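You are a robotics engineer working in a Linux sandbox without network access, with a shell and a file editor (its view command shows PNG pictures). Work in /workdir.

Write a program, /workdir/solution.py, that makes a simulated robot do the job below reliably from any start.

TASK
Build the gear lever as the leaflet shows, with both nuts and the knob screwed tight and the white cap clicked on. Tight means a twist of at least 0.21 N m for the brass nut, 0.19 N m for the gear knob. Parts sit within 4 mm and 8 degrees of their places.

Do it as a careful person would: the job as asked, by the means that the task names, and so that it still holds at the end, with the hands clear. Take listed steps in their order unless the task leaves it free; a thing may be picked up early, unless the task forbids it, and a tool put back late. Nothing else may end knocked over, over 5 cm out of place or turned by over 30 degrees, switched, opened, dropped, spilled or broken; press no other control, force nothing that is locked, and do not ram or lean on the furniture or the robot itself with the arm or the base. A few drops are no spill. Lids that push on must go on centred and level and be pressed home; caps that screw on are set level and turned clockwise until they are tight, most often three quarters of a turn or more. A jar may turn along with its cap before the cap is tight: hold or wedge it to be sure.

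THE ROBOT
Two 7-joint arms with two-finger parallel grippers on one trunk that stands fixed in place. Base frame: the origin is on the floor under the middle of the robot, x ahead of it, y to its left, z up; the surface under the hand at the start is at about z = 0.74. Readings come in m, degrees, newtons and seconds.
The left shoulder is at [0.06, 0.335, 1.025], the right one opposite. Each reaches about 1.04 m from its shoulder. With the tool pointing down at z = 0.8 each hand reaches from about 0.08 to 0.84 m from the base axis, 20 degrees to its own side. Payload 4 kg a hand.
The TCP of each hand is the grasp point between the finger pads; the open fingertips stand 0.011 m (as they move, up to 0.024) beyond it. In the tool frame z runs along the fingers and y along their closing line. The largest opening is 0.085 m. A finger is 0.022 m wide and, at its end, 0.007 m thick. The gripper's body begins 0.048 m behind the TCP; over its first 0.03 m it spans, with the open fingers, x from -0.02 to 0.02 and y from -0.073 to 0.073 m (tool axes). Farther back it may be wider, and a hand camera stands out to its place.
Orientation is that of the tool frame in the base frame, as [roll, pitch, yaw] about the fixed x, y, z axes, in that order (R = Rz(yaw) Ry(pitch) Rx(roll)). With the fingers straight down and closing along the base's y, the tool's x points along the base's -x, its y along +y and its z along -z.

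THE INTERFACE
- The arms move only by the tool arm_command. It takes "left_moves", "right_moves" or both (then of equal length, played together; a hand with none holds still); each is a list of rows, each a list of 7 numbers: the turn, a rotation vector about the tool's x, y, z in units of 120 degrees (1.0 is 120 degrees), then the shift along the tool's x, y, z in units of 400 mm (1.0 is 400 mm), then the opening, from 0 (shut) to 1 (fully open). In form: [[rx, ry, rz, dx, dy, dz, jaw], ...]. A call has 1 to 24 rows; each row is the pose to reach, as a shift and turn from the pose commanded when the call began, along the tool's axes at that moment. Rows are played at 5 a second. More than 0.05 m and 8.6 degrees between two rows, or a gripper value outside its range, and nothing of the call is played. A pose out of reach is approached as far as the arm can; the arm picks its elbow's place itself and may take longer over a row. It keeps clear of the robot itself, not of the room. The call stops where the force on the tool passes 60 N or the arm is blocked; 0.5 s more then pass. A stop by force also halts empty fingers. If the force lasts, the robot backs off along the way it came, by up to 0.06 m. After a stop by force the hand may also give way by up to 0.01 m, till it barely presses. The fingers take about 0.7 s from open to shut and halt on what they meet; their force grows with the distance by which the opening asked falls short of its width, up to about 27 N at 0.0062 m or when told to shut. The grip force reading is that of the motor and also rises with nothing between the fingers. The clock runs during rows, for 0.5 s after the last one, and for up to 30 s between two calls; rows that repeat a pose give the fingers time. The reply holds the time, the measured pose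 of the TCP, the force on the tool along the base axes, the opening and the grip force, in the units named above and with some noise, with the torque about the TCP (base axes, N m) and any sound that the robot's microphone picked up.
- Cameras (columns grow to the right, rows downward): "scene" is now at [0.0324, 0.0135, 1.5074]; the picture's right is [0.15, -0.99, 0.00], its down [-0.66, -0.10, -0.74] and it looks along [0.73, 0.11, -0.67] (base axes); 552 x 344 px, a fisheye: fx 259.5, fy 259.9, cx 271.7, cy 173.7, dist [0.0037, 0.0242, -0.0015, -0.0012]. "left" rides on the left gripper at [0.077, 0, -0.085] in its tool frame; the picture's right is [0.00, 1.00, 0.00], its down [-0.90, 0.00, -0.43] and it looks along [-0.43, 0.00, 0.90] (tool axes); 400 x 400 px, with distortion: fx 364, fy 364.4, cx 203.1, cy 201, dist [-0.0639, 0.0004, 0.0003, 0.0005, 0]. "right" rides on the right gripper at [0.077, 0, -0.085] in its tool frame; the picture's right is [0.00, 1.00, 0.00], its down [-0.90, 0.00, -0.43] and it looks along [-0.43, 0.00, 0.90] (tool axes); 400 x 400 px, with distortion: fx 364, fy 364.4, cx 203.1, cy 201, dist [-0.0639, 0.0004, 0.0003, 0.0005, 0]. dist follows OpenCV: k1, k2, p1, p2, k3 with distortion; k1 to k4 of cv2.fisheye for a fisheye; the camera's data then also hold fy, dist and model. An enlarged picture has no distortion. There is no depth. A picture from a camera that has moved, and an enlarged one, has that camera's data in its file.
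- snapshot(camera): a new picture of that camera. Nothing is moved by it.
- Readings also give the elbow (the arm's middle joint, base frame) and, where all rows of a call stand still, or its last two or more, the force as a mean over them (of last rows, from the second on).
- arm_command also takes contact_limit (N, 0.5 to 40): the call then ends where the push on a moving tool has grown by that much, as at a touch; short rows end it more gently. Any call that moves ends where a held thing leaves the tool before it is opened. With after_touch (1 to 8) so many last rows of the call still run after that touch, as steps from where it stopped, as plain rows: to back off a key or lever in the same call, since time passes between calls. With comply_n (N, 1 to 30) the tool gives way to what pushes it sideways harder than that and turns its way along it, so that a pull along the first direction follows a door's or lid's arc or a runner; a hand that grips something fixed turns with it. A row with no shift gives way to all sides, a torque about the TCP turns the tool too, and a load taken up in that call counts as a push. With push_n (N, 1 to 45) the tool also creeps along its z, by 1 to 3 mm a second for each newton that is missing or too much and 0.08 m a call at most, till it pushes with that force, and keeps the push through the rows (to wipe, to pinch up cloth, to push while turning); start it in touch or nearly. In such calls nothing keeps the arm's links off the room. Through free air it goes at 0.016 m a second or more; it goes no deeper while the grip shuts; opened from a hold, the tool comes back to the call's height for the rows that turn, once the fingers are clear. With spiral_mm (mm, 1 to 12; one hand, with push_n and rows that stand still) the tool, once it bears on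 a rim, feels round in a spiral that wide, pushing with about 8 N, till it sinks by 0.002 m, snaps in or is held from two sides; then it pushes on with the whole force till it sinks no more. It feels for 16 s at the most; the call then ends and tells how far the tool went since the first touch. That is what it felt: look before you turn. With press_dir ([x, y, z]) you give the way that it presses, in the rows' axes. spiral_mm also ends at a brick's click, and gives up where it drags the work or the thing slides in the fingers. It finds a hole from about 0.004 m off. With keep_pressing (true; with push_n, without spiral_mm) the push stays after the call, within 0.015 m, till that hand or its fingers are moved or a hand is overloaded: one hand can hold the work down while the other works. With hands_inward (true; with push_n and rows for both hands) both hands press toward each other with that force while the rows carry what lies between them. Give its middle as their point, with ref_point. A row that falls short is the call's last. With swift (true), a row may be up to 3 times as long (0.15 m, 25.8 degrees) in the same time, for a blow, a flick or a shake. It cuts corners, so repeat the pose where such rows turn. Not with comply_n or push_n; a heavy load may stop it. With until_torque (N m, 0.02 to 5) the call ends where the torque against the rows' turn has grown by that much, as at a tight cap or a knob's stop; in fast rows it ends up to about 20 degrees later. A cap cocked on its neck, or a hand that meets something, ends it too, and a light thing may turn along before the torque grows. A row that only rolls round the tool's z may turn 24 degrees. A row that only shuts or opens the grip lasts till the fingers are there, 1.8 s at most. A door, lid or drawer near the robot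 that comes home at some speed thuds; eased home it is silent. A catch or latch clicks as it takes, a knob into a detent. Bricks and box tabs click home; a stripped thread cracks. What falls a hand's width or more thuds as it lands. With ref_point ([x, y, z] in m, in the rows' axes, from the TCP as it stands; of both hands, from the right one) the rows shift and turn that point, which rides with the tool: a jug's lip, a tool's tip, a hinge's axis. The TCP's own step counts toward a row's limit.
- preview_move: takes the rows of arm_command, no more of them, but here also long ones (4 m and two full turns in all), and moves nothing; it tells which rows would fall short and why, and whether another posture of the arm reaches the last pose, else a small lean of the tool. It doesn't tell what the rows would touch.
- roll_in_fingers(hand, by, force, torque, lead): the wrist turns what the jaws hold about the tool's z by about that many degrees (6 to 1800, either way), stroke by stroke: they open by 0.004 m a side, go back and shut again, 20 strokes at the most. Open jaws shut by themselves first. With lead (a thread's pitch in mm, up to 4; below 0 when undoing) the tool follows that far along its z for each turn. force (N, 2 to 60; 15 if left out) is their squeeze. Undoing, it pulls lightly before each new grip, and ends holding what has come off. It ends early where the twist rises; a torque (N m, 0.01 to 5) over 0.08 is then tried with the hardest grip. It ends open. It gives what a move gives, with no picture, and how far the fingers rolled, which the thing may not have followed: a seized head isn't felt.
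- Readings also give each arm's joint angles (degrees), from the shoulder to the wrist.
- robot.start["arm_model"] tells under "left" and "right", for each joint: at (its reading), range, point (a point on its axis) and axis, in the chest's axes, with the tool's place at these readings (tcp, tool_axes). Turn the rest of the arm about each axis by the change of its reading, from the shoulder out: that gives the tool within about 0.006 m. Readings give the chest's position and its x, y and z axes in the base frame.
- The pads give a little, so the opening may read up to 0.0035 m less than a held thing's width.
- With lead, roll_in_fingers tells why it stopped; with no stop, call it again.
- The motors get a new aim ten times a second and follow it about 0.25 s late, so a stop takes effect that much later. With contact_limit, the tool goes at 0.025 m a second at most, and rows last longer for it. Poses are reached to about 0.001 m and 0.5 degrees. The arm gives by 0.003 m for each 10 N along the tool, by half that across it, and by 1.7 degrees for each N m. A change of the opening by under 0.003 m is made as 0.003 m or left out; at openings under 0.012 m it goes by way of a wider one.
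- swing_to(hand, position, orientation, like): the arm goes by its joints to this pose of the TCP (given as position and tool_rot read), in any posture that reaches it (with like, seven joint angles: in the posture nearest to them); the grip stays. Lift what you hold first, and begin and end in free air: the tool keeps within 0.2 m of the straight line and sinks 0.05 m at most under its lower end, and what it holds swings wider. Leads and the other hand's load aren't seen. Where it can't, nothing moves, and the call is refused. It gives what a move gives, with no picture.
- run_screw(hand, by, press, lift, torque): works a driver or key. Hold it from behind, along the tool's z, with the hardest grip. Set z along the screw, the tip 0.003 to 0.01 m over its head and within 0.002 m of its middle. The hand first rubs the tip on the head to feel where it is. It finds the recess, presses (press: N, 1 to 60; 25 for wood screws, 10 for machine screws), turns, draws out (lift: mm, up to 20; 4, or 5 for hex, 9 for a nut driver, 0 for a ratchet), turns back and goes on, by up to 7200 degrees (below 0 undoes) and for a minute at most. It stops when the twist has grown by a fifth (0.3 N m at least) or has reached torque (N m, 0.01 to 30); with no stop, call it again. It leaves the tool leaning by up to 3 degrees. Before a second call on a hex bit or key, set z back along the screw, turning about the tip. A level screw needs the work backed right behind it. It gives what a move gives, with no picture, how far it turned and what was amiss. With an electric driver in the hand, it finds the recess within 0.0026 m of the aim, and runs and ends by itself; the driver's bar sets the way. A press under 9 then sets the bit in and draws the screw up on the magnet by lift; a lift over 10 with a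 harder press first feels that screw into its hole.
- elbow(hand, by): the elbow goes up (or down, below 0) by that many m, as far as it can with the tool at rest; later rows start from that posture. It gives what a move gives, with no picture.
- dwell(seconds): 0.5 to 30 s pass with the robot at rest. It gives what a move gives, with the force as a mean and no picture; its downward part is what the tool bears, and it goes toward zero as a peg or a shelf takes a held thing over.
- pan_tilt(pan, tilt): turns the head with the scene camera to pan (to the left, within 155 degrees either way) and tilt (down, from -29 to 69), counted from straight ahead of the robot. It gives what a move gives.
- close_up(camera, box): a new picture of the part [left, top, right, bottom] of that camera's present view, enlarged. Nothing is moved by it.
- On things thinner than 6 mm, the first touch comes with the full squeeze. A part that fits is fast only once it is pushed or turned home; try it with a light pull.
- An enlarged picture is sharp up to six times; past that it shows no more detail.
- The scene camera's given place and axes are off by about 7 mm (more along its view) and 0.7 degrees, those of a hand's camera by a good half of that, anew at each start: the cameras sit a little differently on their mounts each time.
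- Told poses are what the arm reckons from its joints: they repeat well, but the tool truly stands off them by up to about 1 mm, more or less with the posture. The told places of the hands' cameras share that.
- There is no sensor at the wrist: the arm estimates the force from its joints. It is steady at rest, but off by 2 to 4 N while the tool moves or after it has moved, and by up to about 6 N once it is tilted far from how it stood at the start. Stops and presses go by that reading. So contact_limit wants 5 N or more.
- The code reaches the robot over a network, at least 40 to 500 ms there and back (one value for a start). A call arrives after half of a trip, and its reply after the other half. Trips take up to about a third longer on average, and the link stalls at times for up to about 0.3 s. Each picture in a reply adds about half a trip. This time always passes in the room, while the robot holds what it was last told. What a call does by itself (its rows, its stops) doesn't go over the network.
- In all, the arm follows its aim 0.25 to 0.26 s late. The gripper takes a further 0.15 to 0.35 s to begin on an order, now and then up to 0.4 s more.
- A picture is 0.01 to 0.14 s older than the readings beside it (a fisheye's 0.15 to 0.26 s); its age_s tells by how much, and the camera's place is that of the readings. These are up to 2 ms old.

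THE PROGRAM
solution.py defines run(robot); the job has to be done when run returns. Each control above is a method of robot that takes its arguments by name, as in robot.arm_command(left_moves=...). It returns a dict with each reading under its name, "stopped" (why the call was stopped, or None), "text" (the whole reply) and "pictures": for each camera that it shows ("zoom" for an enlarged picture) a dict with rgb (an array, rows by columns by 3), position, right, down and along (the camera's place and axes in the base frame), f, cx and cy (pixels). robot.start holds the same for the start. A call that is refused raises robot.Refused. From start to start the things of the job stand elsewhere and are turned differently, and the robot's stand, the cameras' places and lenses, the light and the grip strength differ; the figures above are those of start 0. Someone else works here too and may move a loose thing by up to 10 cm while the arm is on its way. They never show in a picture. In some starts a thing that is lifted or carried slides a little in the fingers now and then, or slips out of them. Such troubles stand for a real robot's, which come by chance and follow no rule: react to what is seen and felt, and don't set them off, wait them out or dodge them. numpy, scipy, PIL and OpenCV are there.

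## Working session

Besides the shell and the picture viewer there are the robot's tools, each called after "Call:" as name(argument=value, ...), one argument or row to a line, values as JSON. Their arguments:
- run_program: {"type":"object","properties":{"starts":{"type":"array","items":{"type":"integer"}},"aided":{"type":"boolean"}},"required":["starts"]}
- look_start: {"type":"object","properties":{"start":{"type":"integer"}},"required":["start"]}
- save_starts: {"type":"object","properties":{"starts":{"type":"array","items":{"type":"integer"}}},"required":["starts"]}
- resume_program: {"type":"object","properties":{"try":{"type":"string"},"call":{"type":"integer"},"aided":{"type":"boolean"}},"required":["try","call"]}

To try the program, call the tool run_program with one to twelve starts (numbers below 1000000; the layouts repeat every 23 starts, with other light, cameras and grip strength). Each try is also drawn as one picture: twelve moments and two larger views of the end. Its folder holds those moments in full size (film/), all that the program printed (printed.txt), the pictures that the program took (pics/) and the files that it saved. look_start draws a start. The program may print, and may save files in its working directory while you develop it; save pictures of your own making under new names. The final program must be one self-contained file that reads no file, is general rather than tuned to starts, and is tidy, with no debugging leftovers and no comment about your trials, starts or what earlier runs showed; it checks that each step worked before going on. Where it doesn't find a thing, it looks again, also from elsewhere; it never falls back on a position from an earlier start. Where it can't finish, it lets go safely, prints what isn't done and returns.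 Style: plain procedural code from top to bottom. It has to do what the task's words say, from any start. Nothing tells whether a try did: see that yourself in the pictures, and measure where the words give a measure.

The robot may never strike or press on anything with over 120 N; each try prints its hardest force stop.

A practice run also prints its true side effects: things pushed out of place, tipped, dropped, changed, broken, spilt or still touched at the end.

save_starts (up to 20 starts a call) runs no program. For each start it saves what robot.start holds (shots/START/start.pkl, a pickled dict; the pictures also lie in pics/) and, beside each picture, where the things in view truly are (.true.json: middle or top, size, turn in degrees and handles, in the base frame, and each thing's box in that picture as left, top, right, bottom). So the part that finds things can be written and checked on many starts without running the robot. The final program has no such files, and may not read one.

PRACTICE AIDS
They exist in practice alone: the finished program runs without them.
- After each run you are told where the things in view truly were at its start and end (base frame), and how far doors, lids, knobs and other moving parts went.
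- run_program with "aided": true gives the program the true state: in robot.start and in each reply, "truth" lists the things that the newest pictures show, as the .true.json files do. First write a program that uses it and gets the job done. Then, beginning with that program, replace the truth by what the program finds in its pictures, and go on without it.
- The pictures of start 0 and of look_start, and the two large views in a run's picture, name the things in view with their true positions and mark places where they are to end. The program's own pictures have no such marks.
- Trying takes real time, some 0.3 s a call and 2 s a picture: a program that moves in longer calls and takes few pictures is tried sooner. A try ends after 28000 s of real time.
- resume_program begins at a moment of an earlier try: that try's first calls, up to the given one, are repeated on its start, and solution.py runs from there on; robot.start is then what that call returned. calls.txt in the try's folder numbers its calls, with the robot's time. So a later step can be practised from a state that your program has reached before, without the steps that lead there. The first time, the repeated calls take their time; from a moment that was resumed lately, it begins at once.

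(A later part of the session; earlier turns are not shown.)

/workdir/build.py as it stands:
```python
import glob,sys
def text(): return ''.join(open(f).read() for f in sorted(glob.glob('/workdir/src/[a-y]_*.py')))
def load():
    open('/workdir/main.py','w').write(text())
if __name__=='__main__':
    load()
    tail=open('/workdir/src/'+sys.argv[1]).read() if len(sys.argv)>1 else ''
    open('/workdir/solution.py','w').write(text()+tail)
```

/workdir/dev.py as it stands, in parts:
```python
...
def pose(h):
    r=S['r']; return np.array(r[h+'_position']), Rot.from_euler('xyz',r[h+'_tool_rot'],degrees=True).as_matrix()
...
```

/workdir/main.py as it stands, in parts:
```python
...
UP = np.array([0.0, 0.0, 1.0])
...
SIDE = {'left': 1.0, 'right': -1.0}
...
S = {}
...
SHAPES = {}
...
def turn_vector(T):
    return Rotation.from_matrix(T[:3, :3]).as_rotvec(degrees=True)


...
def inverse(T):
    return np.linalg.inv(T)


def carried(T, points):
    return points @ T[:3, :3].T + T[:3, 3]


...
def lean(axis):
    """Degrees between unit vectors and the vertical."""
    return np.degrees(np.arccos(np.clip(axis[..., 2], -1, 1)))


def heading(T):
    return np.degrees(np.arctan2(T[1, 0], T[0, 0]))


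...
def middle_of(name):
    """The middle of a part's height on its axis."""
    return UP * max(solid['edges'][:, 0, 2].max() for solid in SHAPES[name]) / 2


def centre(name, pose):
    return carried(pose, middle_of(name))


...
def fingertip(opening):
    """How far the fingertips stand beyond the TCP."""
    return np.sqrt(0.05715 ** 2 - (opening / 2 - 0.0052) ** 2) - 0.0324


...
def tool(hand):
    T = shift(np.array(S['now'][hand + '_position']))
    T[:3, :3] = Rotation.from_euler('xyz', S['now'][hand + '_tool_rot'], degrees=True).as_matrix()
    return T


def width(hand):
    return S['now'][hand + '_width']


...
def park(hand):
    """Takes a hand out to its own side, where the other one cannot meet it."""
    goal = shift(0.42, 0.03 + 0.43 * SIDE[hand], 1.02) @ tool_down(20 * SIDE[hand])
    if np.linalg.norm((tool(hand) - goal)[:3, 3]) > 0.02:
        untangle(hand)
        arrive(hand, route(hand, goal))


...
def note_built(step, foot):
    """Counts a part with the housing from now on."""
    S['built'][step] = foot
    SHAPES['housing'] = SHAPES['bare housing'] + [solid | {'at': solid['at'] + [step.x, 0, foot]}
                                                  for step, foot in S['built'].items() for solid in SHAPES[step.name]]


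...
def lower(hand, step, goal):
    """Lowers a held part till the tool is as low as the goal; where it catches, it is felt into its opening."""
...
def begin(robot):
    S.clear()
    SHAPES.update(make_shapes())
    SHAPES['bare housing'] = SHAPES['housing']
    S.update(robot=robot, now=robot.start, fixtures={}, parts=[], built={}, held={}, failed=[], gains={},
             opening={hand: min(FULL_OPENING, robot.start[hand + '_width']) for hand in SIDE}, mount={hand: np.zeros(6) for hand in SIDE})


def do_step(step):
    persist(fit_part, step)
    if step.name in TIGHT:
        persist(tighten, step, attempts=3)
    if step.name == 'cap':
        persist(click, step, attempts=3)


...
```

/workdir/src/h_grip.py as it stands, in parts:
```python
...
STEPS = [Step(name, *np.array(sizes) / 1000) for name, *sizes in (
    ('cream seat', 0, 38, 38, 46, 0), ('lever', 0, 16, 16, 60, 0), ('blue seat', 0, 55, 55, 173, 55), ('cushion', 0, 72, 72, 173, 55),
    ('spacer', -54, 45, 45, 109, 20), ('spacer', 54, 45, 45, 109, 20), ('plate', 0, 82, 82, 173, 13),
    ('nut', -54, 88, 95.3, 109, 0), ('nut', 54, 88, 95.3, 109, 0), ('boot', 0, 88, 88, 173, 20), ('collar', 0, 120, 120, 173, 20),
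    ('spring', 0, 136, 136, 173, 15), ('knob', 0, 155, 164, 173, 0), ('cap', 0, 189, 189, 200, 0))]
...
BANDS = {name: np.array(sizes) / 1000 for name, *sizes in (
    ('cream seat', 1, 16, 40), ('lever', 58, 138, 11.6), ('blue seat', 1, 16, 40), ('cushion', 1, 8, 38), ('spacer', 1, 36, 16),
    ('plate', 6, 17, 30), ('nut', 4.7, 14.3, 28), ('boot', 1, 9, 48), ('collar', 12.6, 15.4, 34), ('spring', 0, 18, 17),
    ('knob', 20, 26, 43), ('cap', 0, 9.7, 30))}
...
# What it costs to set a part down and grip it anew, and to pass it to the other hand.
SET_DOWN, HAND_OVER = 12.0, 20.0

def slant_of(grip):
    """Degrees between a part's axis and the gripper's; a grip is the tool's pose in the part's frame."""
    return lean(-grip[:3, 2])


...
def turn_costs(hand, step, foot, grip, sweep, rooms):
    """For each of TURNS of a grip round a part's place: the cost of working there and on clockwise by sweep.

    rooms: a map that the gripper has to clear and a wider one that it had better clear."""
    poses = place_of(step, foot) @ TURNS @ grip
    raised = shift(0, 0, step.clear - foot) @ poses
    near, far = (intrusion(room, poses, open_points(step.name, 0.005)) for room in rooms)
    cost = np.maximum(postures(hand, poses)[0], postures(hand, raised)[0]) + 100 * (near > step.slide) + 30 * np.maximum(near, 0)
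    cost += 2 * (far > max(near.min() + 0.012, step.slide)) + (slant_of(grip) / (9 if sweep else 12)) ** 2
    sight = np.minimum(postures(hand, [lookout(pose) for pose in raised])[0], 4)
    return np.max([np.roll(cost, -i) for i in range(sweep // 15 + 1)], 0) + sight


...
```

```bash
cd /workdir; python3 - <<'E'
p='/workdir/src/h_grip.py'; s=open(p).read()
s=s.replace("(slant_of(grip) / (9 if sweep else 12)) ** 2","slant_of(grip) / (3.0 if sweep else 4.0)")
s=s.replace("SET_DOWN, HAND_OVER = 12.0, 20.0","SET_DOWN, HAND_OVER = 13.0, 26.0")
open(p,'w').write(s)
E
cat > src/z_dev.py <<'E'


import pickle,time,sys,os,inspect,traceback
cv2.setNumThreads(1)
NAMES={'lever housing':'housing','gear lever':'lever','cream ball seat':'cream seat','blue ball seat':'blue seat','rubber cushion':'cushion','cover plate':'plate','cover spacer':'spacer','lever boot':'boot','reverse collar':'collar','collar spring':'spring','brass nut':'nut','gear knob':'knob','gate cap':'cap'}
DV={'calls':0,'truth':[],'pic':0,'log':None,'cpu':time.process_time()}
def log(*a):
    if DV['log'] is None: DV['log']=open('log.txt','a')
    print('%4d %4.0f'%(DV['calls'],S['now']['time_s']),*a,file=DV['log'],flush=True)
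_print=print
def print(*a,**k):
    _print(*a,**k)
    if 'file' not in k: log('PRINT',*a)
def mm(v,d=1): return '['+' '.join('%.*f'%(d,x) for x in np.ravel(v)*1000)+']'
def true_of(name,point):
    c=[t for t in DV['truth'] if NAMES.get(t['name'])==name]
    return min(c,key=lambda t:np.linalg.norm(np.array(t['centre'])-point)) if c else None
def vs_truth(name,pose,frame=np.eye(4)):
    c=centre(name,pose); t=true_of(name,c)
    return 'err%s tilt %.1f/%s'%(mm((c-t['centre'])@frame[:3,:3]),lean(pose[:3,2]),t['tilt']) if t else 'tilt %.1f'%lean(pose[:3,2])
def bare(vs): return [{k:v[k] for k in ('hand','rgb','f','centre','told','grippers','distance')} for v in vs]
def wrap(name,after=None,before=None):
    f=globals()[name]
    def g(*a,**k):
        if before: before(*a,**k)
        r=f(*a,**k)
        if after: after(r,*a,**k)
        return r
    globals()[name]=g
def spied(r,control,**a):
    DV['calls']+=1
    if 'truth' in r and r.get('pictures'): DV['truth']=r['truth']
    heard=[l for l in r['text'].split('\n') if any(w in l.lower() for w in ('sound','heard','click','thud','crack','spiral','felt','sank'))]
    if r.get('stopped') or heard or control in('elbow','swing_to') or 'push_n' in a:
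        hand='left' if 'left_moves' in a else 'right' if 'right_moves' in a else a.get('hand') or a.get('camera')
        log('   ',control,hand,{k:v for k,v in a.items() if k in('push_n','spiral_mm','contact_limit')},(r.get('stopped') or '')[:200],heard,mm(tool(hand)[:3,3]),r.get(hand+'_contact_force'))
wrap('call',spied)
def fitted(r,solids,pose,views,*a,**k):
    who=inspect.stack()[2].function
    if who=='<genexpr>': who=inspect.stack()[3].function
    if who not in('measure_grip','take','find_housing','aim','sighted'): return
    name=next((n for n in SHAPES if SHAPES[n][0] is solids[0]),'?'); frame=tool(views[0]['hand']); top=UP*0.152 if who=='aim' and name=='lever' else middle_of(name)*(name!='housing')
    extra=vs_truth(name,r[0],frame) if name!='housing' else ''
    if name=='housing':
        t=true_of(name,r[0][:3,3]); extra='err%s yaw %.1f/%s'%(mm(r[0][:2,3]-t['centre'][:2]),heading(r[0]),t['yaw']) if t else ''
    DV['pic']+=1
    log('  fit%d'%DV['pic'],who,name,'%.2f'%r[1],'moved',mm((carried(r[0],top)-carried(pose,top))@frame[:3,:3]),(turn_vector(r[0]@inverse(pose))@frame[:3,:3]).round(1),extra)
    os.makedirs('fits',exist_ok=True)
    pickle.dump(dict(who=who,name=name,pose=pose,found=r,views=[dict(v,rgb=cv2.imencode('.png',v['rgb'])[1]) for v in bare(views)],tool=frame,mount=S['mount'],gains=S['gains'],built={tuple(k):v for k,v in S['built'].items()},housing=S['fixtures']['housing'],truth=DV['truth']),open('fits/%03d.pkl'%DV['pic'],'wb'))
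wrap('fit',fitted)
def refound(r,part,views):
    DV['pic']+=1; os.makedirs('fits',exist_ok=True)
    log('  fit%d'%DV['pic'],'refind',part[0],'%.2f'%r[0],len(views),'views at',mm(centre(part[0],r[1]),0),'moved',mm(centre(part[0],r[1])-centre(*part),0),vs_truth(part[0],r[1]))
    pickle.dump(dict(who='refind',name=part[0],pose=part[1],found=r[::-1],views=[dict(v,rgb=cv2.imencode('.png',v['rgb'])[1]) for v in bare(views)],mount=S['mount'],gains=S['gains'],fixtures=S['fixtures'],built={tuple(k):v for k,v in S['built'].items()},truth=DV['truth']),open('fits/%03d.pkl'%DV['pic'],'wb'))
wrap('refind',refound)
def stocked(r,views,wanted):
    log('stock',list(S['fixtures']),[(n,mm(centre(n,p),0)) for n,p in S['parts']],'missing',[n for n in set(wanted) if wanted.count(n)>[m for m,_ in S['parts']].count(n)],'cpu %.0f'%time.process_time())
    pickle.dump(dict(views=[dict(v,rgb=cv2.imencode('.png',v['rgb'])[1]) for v in bare(views)],wanted=wanted,mount=S['mount'],gains=S['gains'],fixtures=S['fixtures'],parts=S['parts'],built={tuple(k):v for k,v in S['built'].items()}),open('stock%d.pkl'%DV['calls'],'wb'))
wrap('take_stock',stocked)
wrap('calibrate',lambda r,h:log('calibrated',h,mm(S['mount'][h]),mm(S['fixtures']['housing'][:2,3])))
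wrap('take',lambda r,h,n,p,g,c,w:log('  took',n,'w %.1f'%(width(h)*1000),S['now'][h+'_gripper_force'],S['now'][h+'_contact_force']),lambda h,n,p,g,c,w:log(' take',h,n,'slant %.0f lean %.0f tip %.1f clearance %.0f'%(slant_of(g),lean(-(p@g)[:3,2]),carried(g,UP*fingertip(BANDS[n][2]))[2]*1000,c*1000)))
wrap('feel',lambda r,h,g,*a:log('  feel short %.1f'%(r*1000),'dz %.1f'%((tool(h)-g)[2,3]*1000)))
wrap('seating',lambda r,h,s:log(' seating',h,'%.1f'%r[0]))
for n in('set_down','hand_over','tighten','click','search','find_slot'): wrap(n,None,lambda *a,n=n:log(' '+n))
wrap('lower',lambda r,h,s,g:log('  lowered',r,'foot',mm(carried(inverse(S['fixtures']['housing']),(tool(h)@S['held'][h][1])[:3,3])-[s.x,0,s.put_on]),S['now'][h+'_contact_force']))
def jawed(h,o):
    if inspect.stack()[2].function=='tighten': DV['tw']=S['now'][h+'_torque'][2],width(h)
def jawed2(r,h,o):
    if inspect.stack()[2].function=='tighten': DV.setdefault('tws',[]).append('%.2f'%(DV['tw'][0]-S['now'][h+'_torque'][2]))
wrap('jaws',jawed2,jawed)
def twists(*a):
    if DV.get('tws'): log('  twists',' '.join(DV.pop('tws')),'w',DV['tw'][1])
wrap('note_built',None,twists)
KEEP=('fixtures','parts','held','failed','gains','opening','mount')
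def dump(step):
    log('STEP',STEPS.index(step),step.name,'cpu %.0f'%time.process_time())
    pickle.dump({k:S[k] for k in KEEP}|{'built':{STEPS.index(k):v for k,v in S['built'].items()},'step':STEPS.index(step),'calls':DV['calls']},open('state%d.pkl'%STEPS.index(step),'wb'))
wrap('do_step',None,dump)
_run=run
def run(robot):
    try:
        cfg=eval(open('/workdir/dev.cfg').read())
        if 'last' in cfg: ALL=STEPS[:]; wrap('do_step',None,lambda s:(_ for _ in ()).throw(KeyboardInterrupt()) if ALL.index(s)>cfg['last'] else 0)
        if robot.start['time_s']>1:
            begin(robot); D=pickle.load(open(cfg['resume'],'rb')); S.update({k:D[k] for k in KEEP}); DV['calls']=D['calls']
            for i,z in D['built'].items(): note_built(STEPS[i],z)
            for step in STEPS[D['step']:]: do_step(step)
            for hand in SIDE: park(hand)
        else: _run(robot)
    except KeyboardInterrupt: pass
    except Exception: log(traceback.format_exc()); _print(traceback.format_exc()[-300:])
    log('END cpu %.0f'%time.process_time())
E
echo "{'last':3}" > dev.cfg; python3 build.py z_dev.py; python3 -c "import solution"
```

```text
(no output)
```

Call:
run_program(
  starts=[0,5],
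  aided=true,
)

```text
start 0: the program ran to its end; ended at 469 s after 274 calls; force stops 0; side effects: shifter cushion is still touched; picture: runs/019_start0/film.png
truly, at the start (base frame, m): lever housing middle [0.644, -0.009, 0.792], turned -79.0 degrees; gear lever middle [0.592, 0.34, 0.762], turned 132.0 degrees; cream ball seat middle [0.543, 0.189, 0.759], turned -84.0 degrees; blue ball seat middle [0.535, 0.263, 0.759], turned -84.0 degrees; rubber cushion middle [0.527, 0.338, 0.754], turned -84.0 degrees; cover plate middle [0.677, 0.21, 0.766], turned -97.0 degrees; cover spacer middle [0.63, 0.354, 0.768], turned 50.0 degrees; cover spacer middle [0.693, 0.368, 0.768], turned 169.0 degrees; lever boot middle [0.636, -0.151, 0.766], turned 83.0 degrees; reverse collar middle [0.712, -0.314, 0.758], turned -172.0 degrees; collar spring middle [0.573, -0.189, 0.759], turned 138.0 degrees; brass nut middle [0.537, -0.297, 0.757], turned -144.0 degrees; brass nut middle [0.633, -0.255, 0.757], turned 77.0 degrees; gear knob middle [0.779, -0.2, 0.761], turned -86.0 degrees; gate cap middle [0.694, -0.262, 0.755], turned -62.0 degrees; second yellow parts board middle [0.608, -0.255, 0.751], turned -90.0 degrees
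truly, at the end (base frame, m): lever housing middle [0.644, -0.009, 0.792], turned -79.0 degrees; gear lever middle [0.645, -0.009, 0.832], turned -80.0 degrees; cream ball seat middle [0.645, -0.009, 0.787], turned -101.0 degrees; blue ball seat middle [0.645, -0.009, 0.804], turned -70.0 degrees; rubber cushion middle [0.499, 0.339, 1.019], turned -84.0 degrees; cover plate middle [0.677, 0.21, 0.766], turned -97.0 degrees; cover spacer middle [0.63, 0.354, 0.768], turned 50.0 degrees; cover spacer middle [0.693, 0.368, 0.768], turned 169.0 degrees; lever boot middle [0.636, -0.151, 0.766], turned 83.0 degrees; reverse collar middle [0.712, -0.314, 0.758], turned -172.0 degrees; brass nut middle [0.537, -0.297, 0.757], turned -144.0 degrees; brass nut middle [0.633, -0.255, 0.757], turned 77.0 degrees; gear knob middle [0.779, -0.2, 0.761], turned -86.0 degrees; gate cap middle [0.694, -0.262, 0.755], turned -62.0 degrees; first yellow parts board middle [0.605, 0.271, 0.755], turned -84.0 degrees; folded work t-shirt middle [0.637, -0.544, 0.769], turned -89.0 degrees
Trouble: the left hand was stopped: stopped in row 23 (left hand): the arm was blocked (upper arm on something outside); the commanded pose is now the measured one.
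Trouble: swing_to was refused: it found no way there; nothing moved.
Trouble: the left hand was stopped: stopped in row 4 (left hand): the arm was blocked (upper arm on something outside); the commanded pose is now the measured one.
Trouble: the lever does not go in.
Trouble: the lever does not go in.
Trouble: swing_to was refused: it found no way there; nothing moved.
Trouble: swing_to was refused: it found no way there; nothing moved.
Trouble: swing_to was refused: it found no way there; nothing moved.
Trouble: swing_to was refused: it found no way there; nothing moved.
Trouble: swing_to was refused: it found no way there; nothing moved.
Trouble: swing_to was refused: it found no way there; nothing moved.
*k)
  File "solution.py", line 1697, in g
    r=f(*a,**k)
  File "solution.py", line 1658, in do_step
    persist(fit_part, step)
    ~~~~~~~^^^^^^^^^^^^^^^^
  File "solution.py", line 1646, in persist
    raise LookupError('it went wrong again and again')
LookupError: it went wrong again and again

start 5: the program ran to its end; ended at 325 s after 192 calls; force stops 0; side effects: none; picture: runs/019_start5/film.png
truly, at the start (base frame, m): lever housing middle [0.634, 0.072, 0.792], turned -24.0 degrees; gear lever middle [0.718, 0.414, 0.826], turned -93.0 degrees; cream ball seat middle [0.566, 0.267, 0.759], turned -93.0 degrees; blue ball seat middle [0.638, 0.442, 0.759], turned -75.0 degrees; rubber cushion middle [0.573, 0.417, 0.754], turned -93.0 degrees; cover plate middle [0.708, 0.297, 0.766], turned -93.0 degrees; cover spacer middle [0.601, 0.36, 0.768], turned 49.0 degrees; cover spacer middle [0.645, 0.377, 0.768], turned -77.0 degrees; lever boot middle [0.64, -0.158, 0.766], turned -134.0 degrees; reverse collar middle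 [0.706, -0.212, 0.758], turned -7.0 degrees; brass nut middle [0.597, -0.086, 0.757], turned 61.0 degrees; gear knob middle [0.744, -0.103, 0.77], turned 42.0 degrees; first yellow parts board middle [0.64, 0.338, 0.755], turned -93.0 degrees; folded work t-shirt middle [0.687, -0.494, 0.769], turned -89.0 degrees; folded work t-shirt middle [0.704, -0.489, 0.749], turned -91.0 degrees
truly, at the end (base frame, m): lever housing middle [0.634, 0.072, 0.792], turned -24.0 degrees; gear lever middle [0.634, 0.072, 0.832], turned 156.0 degrees; cream ball seat middle [0.634, 0.072, 0.787], turned -145.0 degrees; blue ball seat middle [0.634, 0.072, 0.804], turned -130.0 degrees; rubber cushion middle [0.633, 0.071, 0.817], turned -139.0 degrees; cover plate middle [0.708, 0.297, 0.766], turned -93.0 degrees; cover spacer middle [0.601, 0.36, 0.768], turned 49.0 degrees; cover spacer middle [0.644, 0.377, 0.768], turned -77.0 degrees; lever boot middle [0.64, -0.158, 0.766], turned -134.0 degrees; reverse collar middle [0.706, -0.212, 0.758], turned -7.0 degrees; brass nut middle [0.597, -0.086, 0.757], turned 61.0 degrees; gear knob middle [0.744, -0.103, 0.77], turned 42.0 degrees; gear lever leaflet middle [0.928, -0.036, 0.873], turned -88.0 degrees; second yellow parts board middle [0.652, -0.194, 0.751], turned -94.0 degrees; first yellow parts board middle [0.64, 0.338, 0.755], turned -93.0 degrees; folded work t-shirt middle [0.687, -0.494, 0.769], turned -89.0 degrees
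```

```bash
cd /workdir; cut -c1-230 runs/019_start0/log.txt | head -150
```

```text
  33   46 calibrated left [-1.1 0.3 2.1 1.8 0.3 -0.8] [644.9 -8.1]
  35   53     swing_to left {}  [] [480.0 249.8 1040.1] [-0.8, 1.8, 0.0]
  66   86 calibrated right [3.8 -1.3 0.6 2.9 -0.6 2.0] [644.2 -8.9]
  66   86 stock ['housing', 'first board', 'second board', 'tray', 'leaflet', 'shirts'] [('collar', '[712 -313 760]'), ('blue seat', '[535 263 760]'), ('plate', '[678 210 767]'), ('lever', '[592 340 763]'), ('cushion', '[527 338 7
  66   86 STEP 0 cream seat cpu 133
  68  122     swing_to right {}  [] [480.3 -249.3 1040.2] [-1.3, -1.0, -0.1]
  75  132   fit1 refind cream seat 0.57 3 views at [543 189 758] moved [-0 0 -2] err[0.3 -0.0 -0.5] tilt 0.0/0
  75  132  take left cream seat slant 0 lean 0 tip 6.5 clearance 9
  77  138   fit2 take cream seat 0.56 moved [-0.5 -0.1 -0.0] [ 0.  -0.1  0. ] err[-0.1 -0.1 0.5] tilt 0.1/0
  82  144   feel short 0.0 dz -0.6
  83  146   took cream seat w 39.9 26.3 [1.3, 1.3, 1.7]
  85  147   fit3 measure_grip cream seat 0.50 moved [-0.7 -1.1 -0.1] [ 0.  -0.1  0. ] err[-0.8 -1.1 0.1] tilt 0.2/0
  85  147   fit4 measure_grip cream seat 0.65 moved [0.7 -1.2 -2.0] [ 0.   0.5 -0. ] err[0.6 -1.2 -1.8] tilt 0.4/0
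  85  147   fit5 measure_grip cream seat 0.65 moved [0.7 -1.2 -2.0] [ 0.   0.5 -0. ] err[0.6 -1.2 -1.8] tilt 0.4/0
  85  147  seating left 0.3
  87  151   fit6 measure_grip cream seat 0.59 moved [0.1 0.1 0.0] [-0.   0.1  0. ] err[0.5 -0.9 -1.9] tilt 0.1/1
  87  151   fit7 measure_grip cream seat 0.60 moved [-0.4 0.1 0.7] [-0.3 -0.   0. ] err[0.1 -0.9 -1.3] tilt 0.2/1
  87  151   fit8 measure_grip cream seat 0.60 moved [-0.4 0.1 0.7] [-0.3 -0.   0. ] err[0.0 -0.9 -1.2] tilt 0.2/1
  88  151   fit9 find_housing housing 0.70 moved [0.2 -1.1 0.0] [-0.  0.  0.] err[1.0 1.0] yaw 101.3/-79.0
  94  158   feel short 0.0 dz 1.7
  94  158   lowered True foot [-0.7 0.1 1.7] [0.7, 2.2, 4.1]
  97  160   fit10 sighted cream seat 0.59 moved [0.5 0.7 -2.0] [0.  0.5 0. ] err[0.9 -0.7 -1.8] tilt 0.4/0
  97  160 STEP 1 lever cpu 137
 104  171   fit11 refind lever 0.58 3 views at [592 341 762] moved [-0 0 -1] err[-0.1 0.6 -0.1] tilt 95.2/95
 104  171  take left lever slant 105 lean 10 tip 71.0 clearance 9
 107  178   fit12 take lever 0.60 moved [-0.3 -0.5 0.1] [-0.   0.1 -0. ] err[-0.6 0.1 0.3] tilt 95.3/95
 112  184   feel short 0.0 dz -0.0
 113  186   took lever w 11.5 26.6 [-0.2, 0.8, 1.3]
 116  187   fit13 measure_grip lever 0.61 moved [0.1 1.1 -0.0] [-0.  -0.1 -0.3] err[-0.2 -0.1 -0.3] tilt 95.2/95
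 116  187   fit14 measure_grip lever 0.62 moved [0.2 1.1 -0.4] [-0.  -0.2 -0.2] err[-0.0 -0.1 -0.6] tilt 95.1/95
 116  187   fit15 measure_grip lever 0.62 moved [0.2 1.1 -0.4] [-0.  -0.3 -0.2] err[-0.0 -0.1 -0.6] tilt 95.0/95
 116  187  seating left 351.3
 116  187  hand_over
 117  194     arm_command left {} stopped in row 23 (left hand): the arm was blocked (upper arm on something outside); the commanded pose is now the measured one [] [443.5 31.2 893.3] [-0.5, -0.6, -2.1]
 117  194 PRINT Trouble: the left hand was stopped: stopped in row 23 (left hand): the arm was blocked (upper arm on something outside); the commanded pose is now the measured one.
 119  194   fit16 measure_grip lever 0.47 moved [-0.3 -0.0 -0.0] [ 0.  -0.   0.2] err[-0.3 0.1 -0.8] tilt 4.8/5
 119  194   fit17 measure_grip lever 0.50 moved [0.2 -0.0 -0.8] [0.  0.1 0.1] err[0.1 0.1 -1.6] tilt 4.9/5
 119  194   fit18 measure_grip lever 0.49 moved [0.2 -0.0 -0.8] [0.  0.1 0.1] err[0.1 0.1 -1.5] tilt 4.9/5
 119  194  seating left 351.7
 119  194  hand_over
 120  196 PRINT Trouble: swing_to was refused: it found no way there; nothing moved.
 122  196   fit19 measure_grip lever 0.53 moved [0.3 -0.1 -0.0] [-0.  -0.  -0.1] err[-0.7 0.1 -0.3] tilt 4.9/5
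 122  196   fit20 measure_grip lever 0.57 moved [0.7 -0.1 -0.9] [-0.  -0.  -0.1] err[-0.2 0.1 -1.2] tilt 4.9/5
 122  196   fit21 measure_grip lever 0.56 moved [0.7 -0.1 -0.9] [-0.  -0.  -0.1] err[-0.2 0.1 -1.2] tilt 4.9/5
 122  196  seating left 351.4
 122  196  hand_over
 123  200     arm_command left {} stopped in row 4 (left hand): the arm was blocked (upper arm on something outside); the commanded pose is now the measured one [] [434.9 18.4 959.5] [0.0, -1.7, -2.9]
 123  200 PRINT Trouble: the left hand was stopped: stopped in row 4 (left hand): the arm was blocked (upper arm on something outside); the commanded pose is now the measured one.
 125  200   fit22 measure_grip lever 0.54 moved [0.0 0.0 0.0] [ 0. -0.  0.] err[0.8 0.3 -0.9] tilt 3.2/3
 125  200   fit23 measure_grip lever 0.54 moved [-0.0 0.0 0.1] [ 0. -0.  0.] err[0.7 0.3 -0.8] tilt 3.2/3
 125  200   fit24 measure_grip lever 0.54 moved [-0.0 0.0 0.1] [ 0. -0.  0.] err[0.7 0.3 -0.8] tilt 3.2/3
 125  200  seating left 351.5
 125  200  hand_over
 127  216     swing_to left {}  [] [479.8 250.3 1039.6] [0.0, 0.8, -2.1]
 130  221   fit25 measure_grip lever 0.56 moved [-0.2 0.1 -0.0] [ 0.  -0.   0.1] err[-0.1 0.2 -0.8] tilt 0.1/0
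 130  221   fit26 measure_grip lever 0.56 moved [-0.3 0.1 0.0] [ 0.  -0.1  0.2] err[-0.1 0.2 -0.7] tilt 0.1/0
 130  221   fit27 measure_grip lever 0.56 moved [-0.3 0.1 0.0] [ 0.  -0.1  0.2] err[-0.2 0.2 -0.7] tilt 0.1/0
 130  221  take right lever slant 0 lean 0 tip 103.7 clearance 7
 133  226   fit28 take lever 0.69 moved [-1.3 0.0 -0.0] [ 0.2 -0.  -0. ] err[-0.6 0.2 0.1] tilt 0.1/0
 137  232   feel short 0.0 dz 0.1
 138  233   took lever w 11.5 26.9 [-1.6, -1.4, 0.8]
 142  237   fit29 measure_grip lever 0.70 moved [-0.4 0.5 -0.0] [-0.  0.  0.] err[-0.5 -0.3 0.6] tilt 0.1/0
 142  237   fit30 measure_grip lever 0.70 moved [-0.4 0.5 -0.2] [-0.1  0.3  0. ] err[-0.5 -0.3 0.4] tilt 0.3/0
 142  237   fit31 measure_grip lever 0.69 moved [-0.5 0.5 -0.2] [-0.1  0.4  0. ] err[-0.6 -0.3 0.4] tilt 0.4/0
 142  237  seating right 1.7
 146  244   fit32 measure_grip lever 0.57 moved [0.6 -0.0 -0.0] [ 0.   0.1 -0. ] err[0.1 -0.3 0.8] tilt 0.4/0
 146  244   fit33 measure_grip lever 0.57 moved [0.9 0.0 -0.8] [ 0.   0.1 -0. ] err[0.4 -0.3 -0.0] tilt 0.4/0
 146  244   fit34 measure_grip lever 0.58 moved [0.9 0.0 -1.1] [ 0.   0.3 -0. ] err[0.4 -0.2 -0.3] tilt 0.6/0
 147  244   fit35 find_housing housing 0.60 moved [-0.8 -1.0 -0.0] [ 0.  0. -0.] err[-0.0 0.2] yaw 101.3/-79.0
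 153  252     arm_command right {'contact_limit': 10} stopped in row 8 (right hand): the force on the tool changed by as much as was asked; the commanded pose now lies on the row's line, as far along as the tool got [] [643.9 -9.1
 153  252   feel short 22.2 dz 22.2
 153  252  find_slot
 154  254     arm_command right {'push_n': 6}  [] [643.7 -7.0 906.0] [-0.7, 0.1, 4.8]
 155  255     arm_command right {'push_n': 6}  [] [643.9 -6.5 906.0] [-1.5, -1.1, 3.8]
 156  257     arm_command right {'push_n': 6}  [] [644.7 -7.3 906.0] [-0.3, -1.2, 2.3]
 157  258     arm_command right {'push_n': 6}  [] [645.4 -8.5 905.9] [0.1, -1.1, 2.9]
 158  260     arm_command right {'push_n': 6}  [] [644.8 -8.2 905.8] [-1.3, -0.1, 5.4]
 159  261     arm_command right {'contact_limit': 10} stopped in row 4 (right hand): the force on the tool changed by as much as was asked; the commanded pose now lies on the row's line, as far along as the tool got [] [644.7 -7.8
 159  261   feel short 21.7 dz 21.7
 160  278     arm_command right {'push_n': 10, 'spiral_mm': 4}  [] [645.8 -8.5 904.4] [-2.6, -0.4, 5.2]
 161  280     arm_command right {'contact_limit': 10} stopped in row 4 (right hand): the force on the tool changed by as much as was asked; the commanded pose now lies on the row's line, as far along as the tool got [] [646.4 -8.4
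 161  280   feel short 20.3 dz 20.3
 162  297     arm_command right {'push_n': 10, 'spiral_mm': 4}  [] [646.7 -7.9 903.0] [-0.2, -1.6, 6.5]
 163  298     arm_command right {'contact_limit': 10} stopped in row 4 (right hand): the force on the tool changed by as much as was asked; the commanded pose now lies on the row's line, as far along as the tool got [] [647.4 -5.4
 163  298   feel short 18.4 dz 18.2
 163  298   lowered False foot [3.7 -5.0 17.2] [-0.8, -0.5, 0.0]
 164  299 PRINT Trouble: the lever does not go in.
 166  299   fit36 measure_grip lever 0.47 moved [2.1 -0.2 -0.0] [ 0.1  0.1 -0. ] err[0.4 0.6 5.1] tilt 0.8/2
 166  299   fit37 measure_grip lever 0.60 moved [3.8 -0.1 -4.4] [ 0.3  0.  -0. ] err[2.1 0.7 0.7] tilt 0.9/2
 166  299   fit38 measure_grip lever 0.60 moved [3.8 -0.1 -4.4] [ 0.3 -0.1 -0. ] err[2.1 0.7 0.7] tilt 1.0/2
 166  299  seating right 2.3
 170  308   fit39 measure_grip lever 0.57 moved [-1.7 0.6 -0.0] [-0.  -0.1 -0. ] err[1.5 -0.0 0.7] tilt 0.2/3
 170  308   fit40 measure_grip lever 0.59 moved [-1.1 0.6 -1.2] [ 0.1 -0.5  0. ] err[2.2 0.1 -0.5] tilt 0.6/3
 170  308   fit41 measure_grip lever 0.59 moved [-1.6 0.6 -1.4] [-0.1  0.5  0. ] err[1.6 0.0 -0.7] tilt 0.5/3
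 171  308   fit42 find_housing housing 0.60 moved [-0.2 0.3 0.0] [0. 0. 0.] err[0.3 -0.0] yaw 101.3/-79.0
 177  316     arm_command right {'contact_limit': 10} stopped in row 8 (right hand): the force on the tool changed by as much as was asked; the commanded pose now lies on the row's line, as far along as the tool got [] [643.7 -10.
 177  316   feel short 22.0 dz 22.0
 177  316  find_slot
 178  318     arm_command right {'push_n': 6}  [] [642.1 -10.0 900.9] [-0.1, -1.7, 1.4]
 179  319     arm_command right {'push_n': 6}  [] [642.7 -8.1 900.9] [0.1, -2.2, 5.1]
 180  321     arm_command right {'push_n': 6}  [] [644.3 -6.8 900.9] [-1.6, -0.9, 5.1]
 181  322     arm_command right {'push_n': 6}  [] [646.4 -6.7 900.8] [-2.9, -2.8, 5.7]
 182  324     arm_command right {'push_n': 6}  [] [646.8 -8.1 900.7] [-3.1, -1.0, 2.4]
 183  325     arm_command right {'contact_limit': 10} stopped in row 3 (right hand): the force on the tool changed by as much as was asked; the commanded pose now lies on the row's line, as far along as the tool got [] [647.4 -7.5
 183  325   feel short 21.3 dz 21.3
 184  343     arm_command right {'push_n': 10, 'spiral_mm': 4}  [] [648.2 -8.5 899.2] [-1.6, 0.1, 6.7]
 185  344     arm_command right {'contact_limit': 10} stopped in row 3 (right hand): the force on the tool changed by as much as was asked; the commanded pose now lies on the row's line, as far along as the tool got [] [648.3 -8.5
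 185  344   feel short 19.5 dz 19.5
 186  361     arm_command right {'push_n': 10, 'spiral_mm': 4}  [] [647.7 -8.7 897.4] [-0.7, -0.1, 4.2]
 187  362     arm_command right {'contact_limit': 10} stopped in row 3 (right hand): the force on the tool changed by as much as was asked; the commanded pose now lies on the row's line, as far along as the tool got [] [647.0 -9.9
 187  362   feel short 18.2 dz 18.1
 187  362   lowered False foot [0.0 0.7 17.1] [-1.5, 0.3, 0.1]
 188  363 PRINT Trouble: the lever does not go in.
 190  363   fit43 measure_grip lever 0.50 moved [-1.1 -0.8 -0.0] [ 0. -0. -0.] err[1.4 0.8 4.0] tilt 0.7/3
 190  363   fit44 measure_grip lever 0.60 moved [1.0 -0.6 -3.8] [ 0.1 -1.2  0. ] err[3.4 1.0 0.2] tilt 1.3/3
 190  363   fit45 measure_grip lever 0.60 moved [1.0 -0.6 -3.8] [ 0.1 -1.2  0. ] err[3.4 1.0 0.2] tilt 1.3/3
 190  363  seating right 2.8
 194  372   fit46 measure_grip lever 0.59 moved [-1.8 0.5 -0.0] [ 0. -0. -0.] err[2.8 0.7 1.2] tilt 0.4/4
 194  372   fit47 measure_grip lever 0.60 moved [-1.5 0.5 -0.7] [ 0.  -0.2  0. ] err[3.1 0.7 0.5] tilt 0.4/4
 194  372   fit48 measure_grip lever 0.58 moved [-0.9 0.5 -0.2] [ 0.1 -1.4  0. ] err[3.8 0.7 1.0] tilt 1.4/4
 195  372   fit49 find_housing housing 0.59 moved [0.2 0.1 0.0] [0. 0. 0.] err[0.4 0.2] yaw 101.3/-79.0
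 201  380     arm_command right {'contact_limit': 10} stopped in row 9 (right hand): the force on the tool changed by as much as was asked; the commanded pose now lies on the row's line, as far along as the tool got [] [644.2 -11.
 201  380   feel short 22.3 dz 22.3
 201  380  find_slot
 202  382     arm_command right {'push_n': 6}  [] [643.8 -9.5 897.7] [-0.3, -3.2, 4.9]
 203  383     arm_command right {'push_n': 6}  [] [643.1 -7.8 893.4] [-1.8, 0.2, -0.2]
 204  385     arm_command right {'push_n': 6}  [] [644.1 -7.6 886.5] [-1.0, -0.4, -2.0]
 205  386   feel short 0.0 dz 1.0
 205  386   lowered True foot [-1.1 -0.8 -0.0] [-0.5, -3.0, -0.3]
 209  389   fit50 sighted lever 0.65 moved [1.1 0.6 -1.1] [ 0.1 -0.3 -0. ] err[0.5 0.7 -1.4] tilt 0.3/0
 209  389 STEP 2 blue seat cpu 146
 217  403   fit51 refind blue seat 0.71 3 views at [535 264 758] moved [-0 0 -2] err[0.1 0.6 -0.5] tilt 0.0/0
 217  403  take left blue seat slant 0 lean 0 tip 2.5 clearance 9
 219  409   fit52 take blue seat 0.69 moved [-0.4 -0.3 -0.1] [-0.2 -0.4 -0. ] err[-0.9 -0.6 0.4] tilt 0.4/0
 224  415   feel short 0.0 dz 0.2
 225  417   took blue seat w 39.9 27.2 [-0.3, 2.1, 1.0]
 227  418   fit53 measure_grip blue seat 0.65 moved [0.0 -0.4 -0.1] [ 0.   0.1 -0. ] err[-1.2 -0.8 0.2] tilt 0.3/0
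 227  418   fit54 measure_grip blue seat 0.72 moved [0.8 -0.5 -1.1] [ 0.3  0.7 -0. ] err[-0.4 -0.9 -0.9] tilt 0.4/0
 227  418   fit55 measure_grip blue seat 0.72 moved [0.8 -0.5 -1.1] [ 0.3  0.7 -0. ] err[-0.4 -0.9 -0.9] tilt 0.4/0
 227  418  seating left 6.6
 229  421   fit56 measure_grip blue seat 0.73 moved [-0.7 -0.1 -0.0] [-0. -0.  0.] err[-0.6 -0.7 -1.3] tilt 0.4/1
 229  421   fit57 measure_grip blue seat 0.73 moved [-0.6 -0.1 -0.1] [-0.1  0.   0. ] err[-0.5 -0.7 -1.4] tilt 0.4/1
 229  421   fit58 measure_grip blue seat 0.73 moved [-0.6 -0.1 -0.1] [-0. -0.  0.] err[-0.5 -0.7 -1.4] tilt 0.4/1
 230  421   fit59 find_housing housing 0.62 moved [-0.4 -0.7 -0.0] [-0.  0.  0.] err[0.6 0.9] yaw 101.3/-79.0
 231  421   fit60 aim lever 0.73 moved [0.5 -0.0 -0.0] [-0.  -0.2 -0. ] err[-0.7 -0.4 -0.3] tilt 0.2/0
 235  429   feel short 0.0 dz -0.6
 235  429   lowered True foot [0.1 -0.7 43.1] [0.9, 1.6, 1.0]
 238  432   fit61 sighted blue seat 0.81 moved [0.6 -0.0 -0.6] [ 0.  0. -0.] err[-0.3 -0.4 -0.4] tilt 0.0/0
 238  432 STEP 3 cushion cpu 150
 246  445   fit62 refind cushion 0.70 3 views at [527 338 754] moved [-0 0 -1] err[0.1 0.1 0.5] tilt 0.0/0
```

View /workdir/runs/019_start0/film.png

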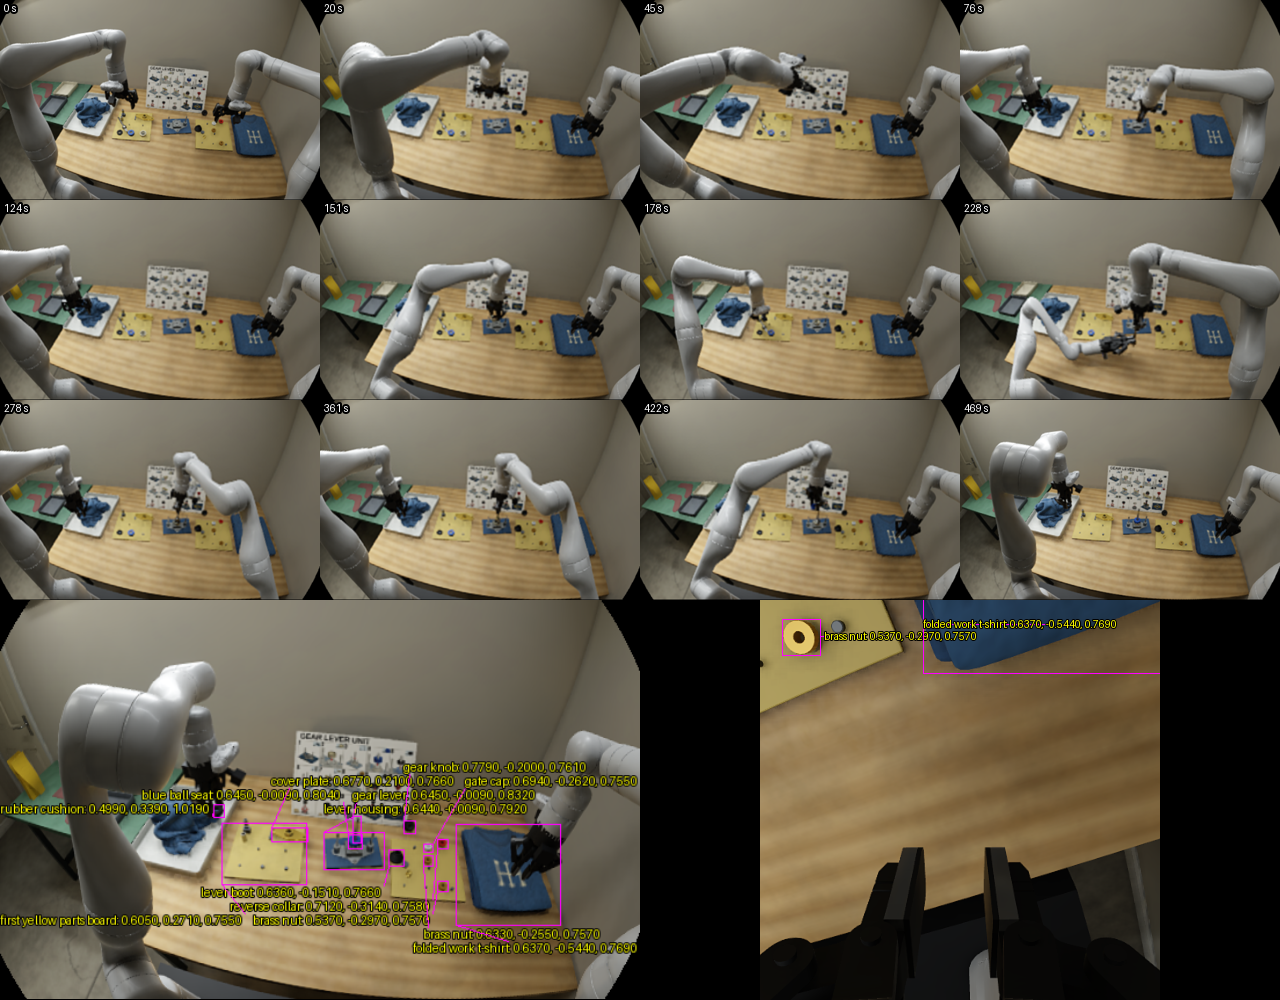

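```bash
cd /workdir; sed -n '115,119p' runs/019_start0/calls.txt | cut -c1-400; tail -12 runs/019_start0/log.txt | cut -c1-200 | head -5;  grep -v measure_grip runs/019_start5/log.txt | cut -c1-200; sed -n '151,175p' runs/019_start0/log.txt | cut -c1-200
```

```text
115 187.1 s close_up
116 187.2 s close_up
117 193.9 s arm_command
118 193.9 s close_up
119 194.0 s close_up
  File "solution.py", line 1697, in g
    r=f(*a,**k)
  File "solution.py", line 1697, in g
    r=f(*a,**k)
  File "solution.py", line 1658, in do_step
  32   52 calibrated left [-2.4 1.4 14.7 -0.1 1.3 -4.9] [634.5 71.9]
  34   59     swing_to left {}  [] [480.2 250.0 1039.8] [0.9, 0.1, -0.6]
  65   95 calibrated right [2.0 1.3 -2.0 6.2 1.1 9.9] [633.6 71.2]
  65   95 stock ['housing', 'first board', 'second board', 'tray', 'leaflet', 'shirts'] [('collar', '[706 -213 759]'), ('blue seat', '[638 442 761]'), ('lever', '[719 414 825]'), ('plate', '[708 296 7
  65   95 STEP 0 cream seat cpu 126
  67  131     swing_to right {}  [] [479.7 -249.8 1040.4] [1.3, -0.1, 0.3]
  74  142   fit1 refind cream seat 0.47 3 views at [566 266 758] moved [0 -1 -1] err[-0.0 -0.7 -0.5] tilt 0.0/0
  74  142  take left cream seat slant 0 lean 0 tip 6.5 clearance 9
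  76  152     swing_to left {}  [] [480.6 249.8 1040.3] [1.1, 0.8, -2.3]
  78  154   fit2 take cream seat 0.49 moved [-0.3 0.0 -0.0] [ 0.1 -0.5  0. ] err[-0.9 0.2 0.5] tilt 0.5/0
  83  161   feel short 0.0 dz -0.3
  84  163   took cream seat w 40.1 35.5 [2.5, 0.5, -1.1]
  86  164  seating left 0.5
  89  168   fit9 find_housing housing 0.63 moved [0.9 0.1 -0.0] [0.  0.  0.3] err[0.5 -0.6] yaw 155.9/-24.0
  95  177   feel short 0.0 dz 1.8
  95  177   lowered True foot [-0.4 -0.3 1.8] [-0.5, 2.1, 3.7]
  98  179   fit10 sighted cream seat 0.58 moved [0.6 -0.2 -2.1] [-0.1  0.2  0. ] err[-0.0 0.1 -1.7] tilt 0.2/0
  98  179 STEP 1 lever cpu 130
 105  190   fit11 refind lever 0.60 3 views at [718 414 826] moved [-1 0 1] err[0.2 -0.0 0.0] tilt 0.0/0
 105  190  take left lever slant 0 lean 0 tip 103.7 clearance 9
 108  196   fit12 take lever 0.68 moved [0.2 0.2 0.0] [-0.1 -0.1 -0. ] err[0.3 0.4 0.0] tilt 0.1/0
 110  201   feel short 0.0 dz -0.5
 111  202   took lever w 11.9 35.5 [0.3, 1.5, -0.8]
 114  204  seating left 0.2
 118  208   fit19 find_housing housing 0.59 moved [0.2 -0.2 0.0] [-0.   0.  -0.1] err[0.6 -0.3] yaw 156.0/-24.0
 124  217     arm_command left {'contact_limit': 10} stopped in row 7 (left hand): the force on the tool changed by as much as was asked; the commanded pose now lies on the row's line, as far along as
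 124  217   feel short 23.0 dz 23.0
 124  217  find_slot
 125  219     arm_command left {'push_n': 6}  [] [635.8 71.7 907.2] [0.2, 1.2, 2.6]
 126  221     arm_command left {'push_n': 6}  [] [636.0 72.0 907.1] [-0.4, -2.5, 4.7]
 127  222     arm_command left {'push_n': 6}  [] [636.1 71.8 900.7] [-2.2, 0.1, 3.0]
 128  224     arm_command left {'push_n': 6}  [] [636.5 71.6 900.2] [-1.7, 0.2, 3.2]
 129  226     arm_command left {'push_n': 6}  [] [635.4 70.3 898.3] [0.5, 0.7, 2.7]
 130  227   feel short 0.0 dz 0.3
 130  227   lowered True foot [-0.9 -1.5 -0.7] [0.9, 2.3, 3.6]
 134  230   fit20 sighted lever 0.58 moved [0.5 -0.4 -0.2] [-0.7 -0.4 -0. ] err[-0.4 0.0 -0.3] tilt 0.8/1
 134  230 STEP 2 blue seat cpu 133
 142  245   fit21 refind blue seat 0.54 3 views at [637 443 758] moved [-1 1 -2] err[-0.7 0.6 -0.5] tilt 0.0/0
 142  245  take left blue seat slant 0 lean 0 tip 2.5 clearance 9
 145  254   fit22 take blue seat 0.66 moved [-0.8 0.6 -0.0] [ 0.  -0.3 -0. ] err[-0.1 0.1 0.5] tilt 0.3/0
 148  258   feel short 0.0 dz -0.1
 149  260   took blue seat w 40.1 35.7 [-0.4, 1.3, 1.0]
 151  261  seating left 3.5
 154  266   fit29 find_housing housing 0.53 moved [0.2 0.1 -0.0] [-0.  0. -0.] err[0.8 -0.2] yaw 156.0/-24.0
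 155  266   fit30 aim lever 0.61 moved [-2.5 1.2 0.1] [ 0.6  1.2 -0. ] err[0.2 0.6 -0.1] tilt 1.3/1
 161  276   feel short 0.0 dz -0.6
 161  276   lowered True foot [-0.2 2.9 43.7] [0.0, 1.0, 0.6]
 164  279   fit31 sighted blue seat 0.76 moved [-0.7 0.3 -0.6] [-0.  -0.2 -0. ] err[0.4 0.4 -0.2] tilt 0.2/0
 164  279 STEP 3 cushion cpu 136
 172  294   fit32 refind cushion 0.66 3 views at [573 416 754] moved [-0 -1 -1] err[0.4 -0.8 0.5] tilt 0.0/0
 172  294  take left cushion slant 0 lean 0 tip 2.5 clearance 9
 174  300   fit33 take cushion 0.62 moved [-0.9 -0.1 -0.0] [-0.1 -1.4  0. ] err[-1.0 0.9 -0.5] tilt 1.4/0
 176  303   feel short 0.0 dz -0.3
 177  305   took cushion w 36.4 35.5 [-0.3, -0.2, 0.7]
 179  307  seating left 1.1
 182  311   fit40 find_housing housing 0.54 moved [-0.3 0.5 -0.0] [-0.   0.   0.1] err[0.4 -0.7] yaw 155.9/-24.0
 183  311   fit41 aim lever 0.51 moved [-0.3 1.7 0.0] [0.8 0.1 0. ] err[0.3 0.2 -0.1] tilt 0.8/1
 189  322   feel short 0.0 dz -0.7
 189  322   lowered True foot [0.2 1.7 23.9] [0.6, 0.6, 0.7]
 192  325   fit42 sighted cushion 0.63 moved [-0.7 0.3 -1.5] [-0.2 -2.1 -0. ] err[0.7 -0.3 -1.0] tilt 2.1/0
 192  325 END cpu 139
 246  445  take left cushion slant 0 lean 0 tip 2.5 clearance 9
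 248  451   fit63 take cushion 0.67 moved [-0.5 -0.6 -0.0] [ 0.  -1.8  0. ] err[-0.6 -0.6 -0.5] tilt 1.8/0
 253  457   feel short 0.0 dz 0.0
 254  459   took cushion w 36.3 26.8 [0.9, -0.4, -0.3]
 256  460   fit64 measure_grip cushion 0.67 moved [-0.9 -1.0 -0.0] [ 0.  -0.1  0. ] err[-1.8 -0.4 0.1] tilt 1.9/0
 256  460   fit65 measure_grip cushion 0.69 moved [-0.8 -1.0 -0.2] [ 0.1 -0.6  0. ] err[-1.7 -0.4 -0.1] tilt 2.4/0
 256  460   fit66 measure_grip cushion 0.69 moved [-0.7 -1.0 -0.2] [ 0.1 -0.6  0. ] err[-1.6 -0.4 -0.1] tilt 2.4/0
 256  460  seating left 3.5
 257  463 PRINT Trouble: swing_to was refused: it found no way there; nothing moved.
 258  463   fit67 measure_grip cushion 0.66 moved [0.1 0.2 0.0] [ 0. -0.  0.] err[-1.5 -0.9 -0.0] tilt 2.0/0
 258  463   fit68 measure_grip cushion 0.68 moved [-0.2 0.2 0.5] [ 0.1 -0.6  0. ] err[-1.8 -0.9 0.5] tilt 2.6/0
 258  463   fit69 measure_grip cushion 0.68 moved [-0.3 0.2 0.5] [ 0.1 -0.6  0. ] err[-1.8 -0.9 0.5] tilt 2.6/0
 258  463  seating left 3.5
 259  464 PRINT Trouble: swing_to was refused: it found no way there; nothing moved.
 260  464   fit70 measure_grip cushion 0.67 moved [0.0 0.1 -0.0] [ 0.  -0.1  0. ] err[-1.6 -1.1 0.5] tilt 2.0/0
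 260  464   fit71 measure_grip cushion 0.67 moved [-0.1 0.1 0.2] [ 0.2 -0.6  0. ] err[-1.7 -1.1 0.7] tilt 2.6/0
 260  464   fit72 measure_grip cushion 0.67 moved [-0.2 0.1 0.2] [ 0.2 -0.6  0. ] err[-1.7 -1.1 0.7] tilt 2.6/0
 260  464  seating left 3.4
 261  465 PRINT Trouble: swing_to was refused: it found no way there; nothing moved.
 262  465   fit73 measure_grip cushion 0.67 moved [-0.1 -0.0 -0.0] [ 0.  -0.1  0. ] err[-1.2 -1.0 0.3] tilt 2.0/0
 262  465   fit74 measure_grip cushion 0.68 moved [-0.2 -0.0 0.1] [ 0.2 -0.7  0. ] err[-1.3 -1.0 0.5] tilt 2.6/0
 262  465   fit75 measure_grip cushion 0.68 moved [-0.2 -0.0 0.1] [ 0.2 -0.7  0. ] err[-1.3 -1.0 0.5] tilt 2.6/0
 262  465  seating left 3.4
 263  467 PRINT Trouble: swing_to was refused: it found no way there; nothing moved.
 264  467   fit76 measure_grip cushion 0.68 moved [0.1 0.0 -0.0] [ 0. -0.  0.] err[-1.3 -1.0 0.3] tilt 2.2/0
```

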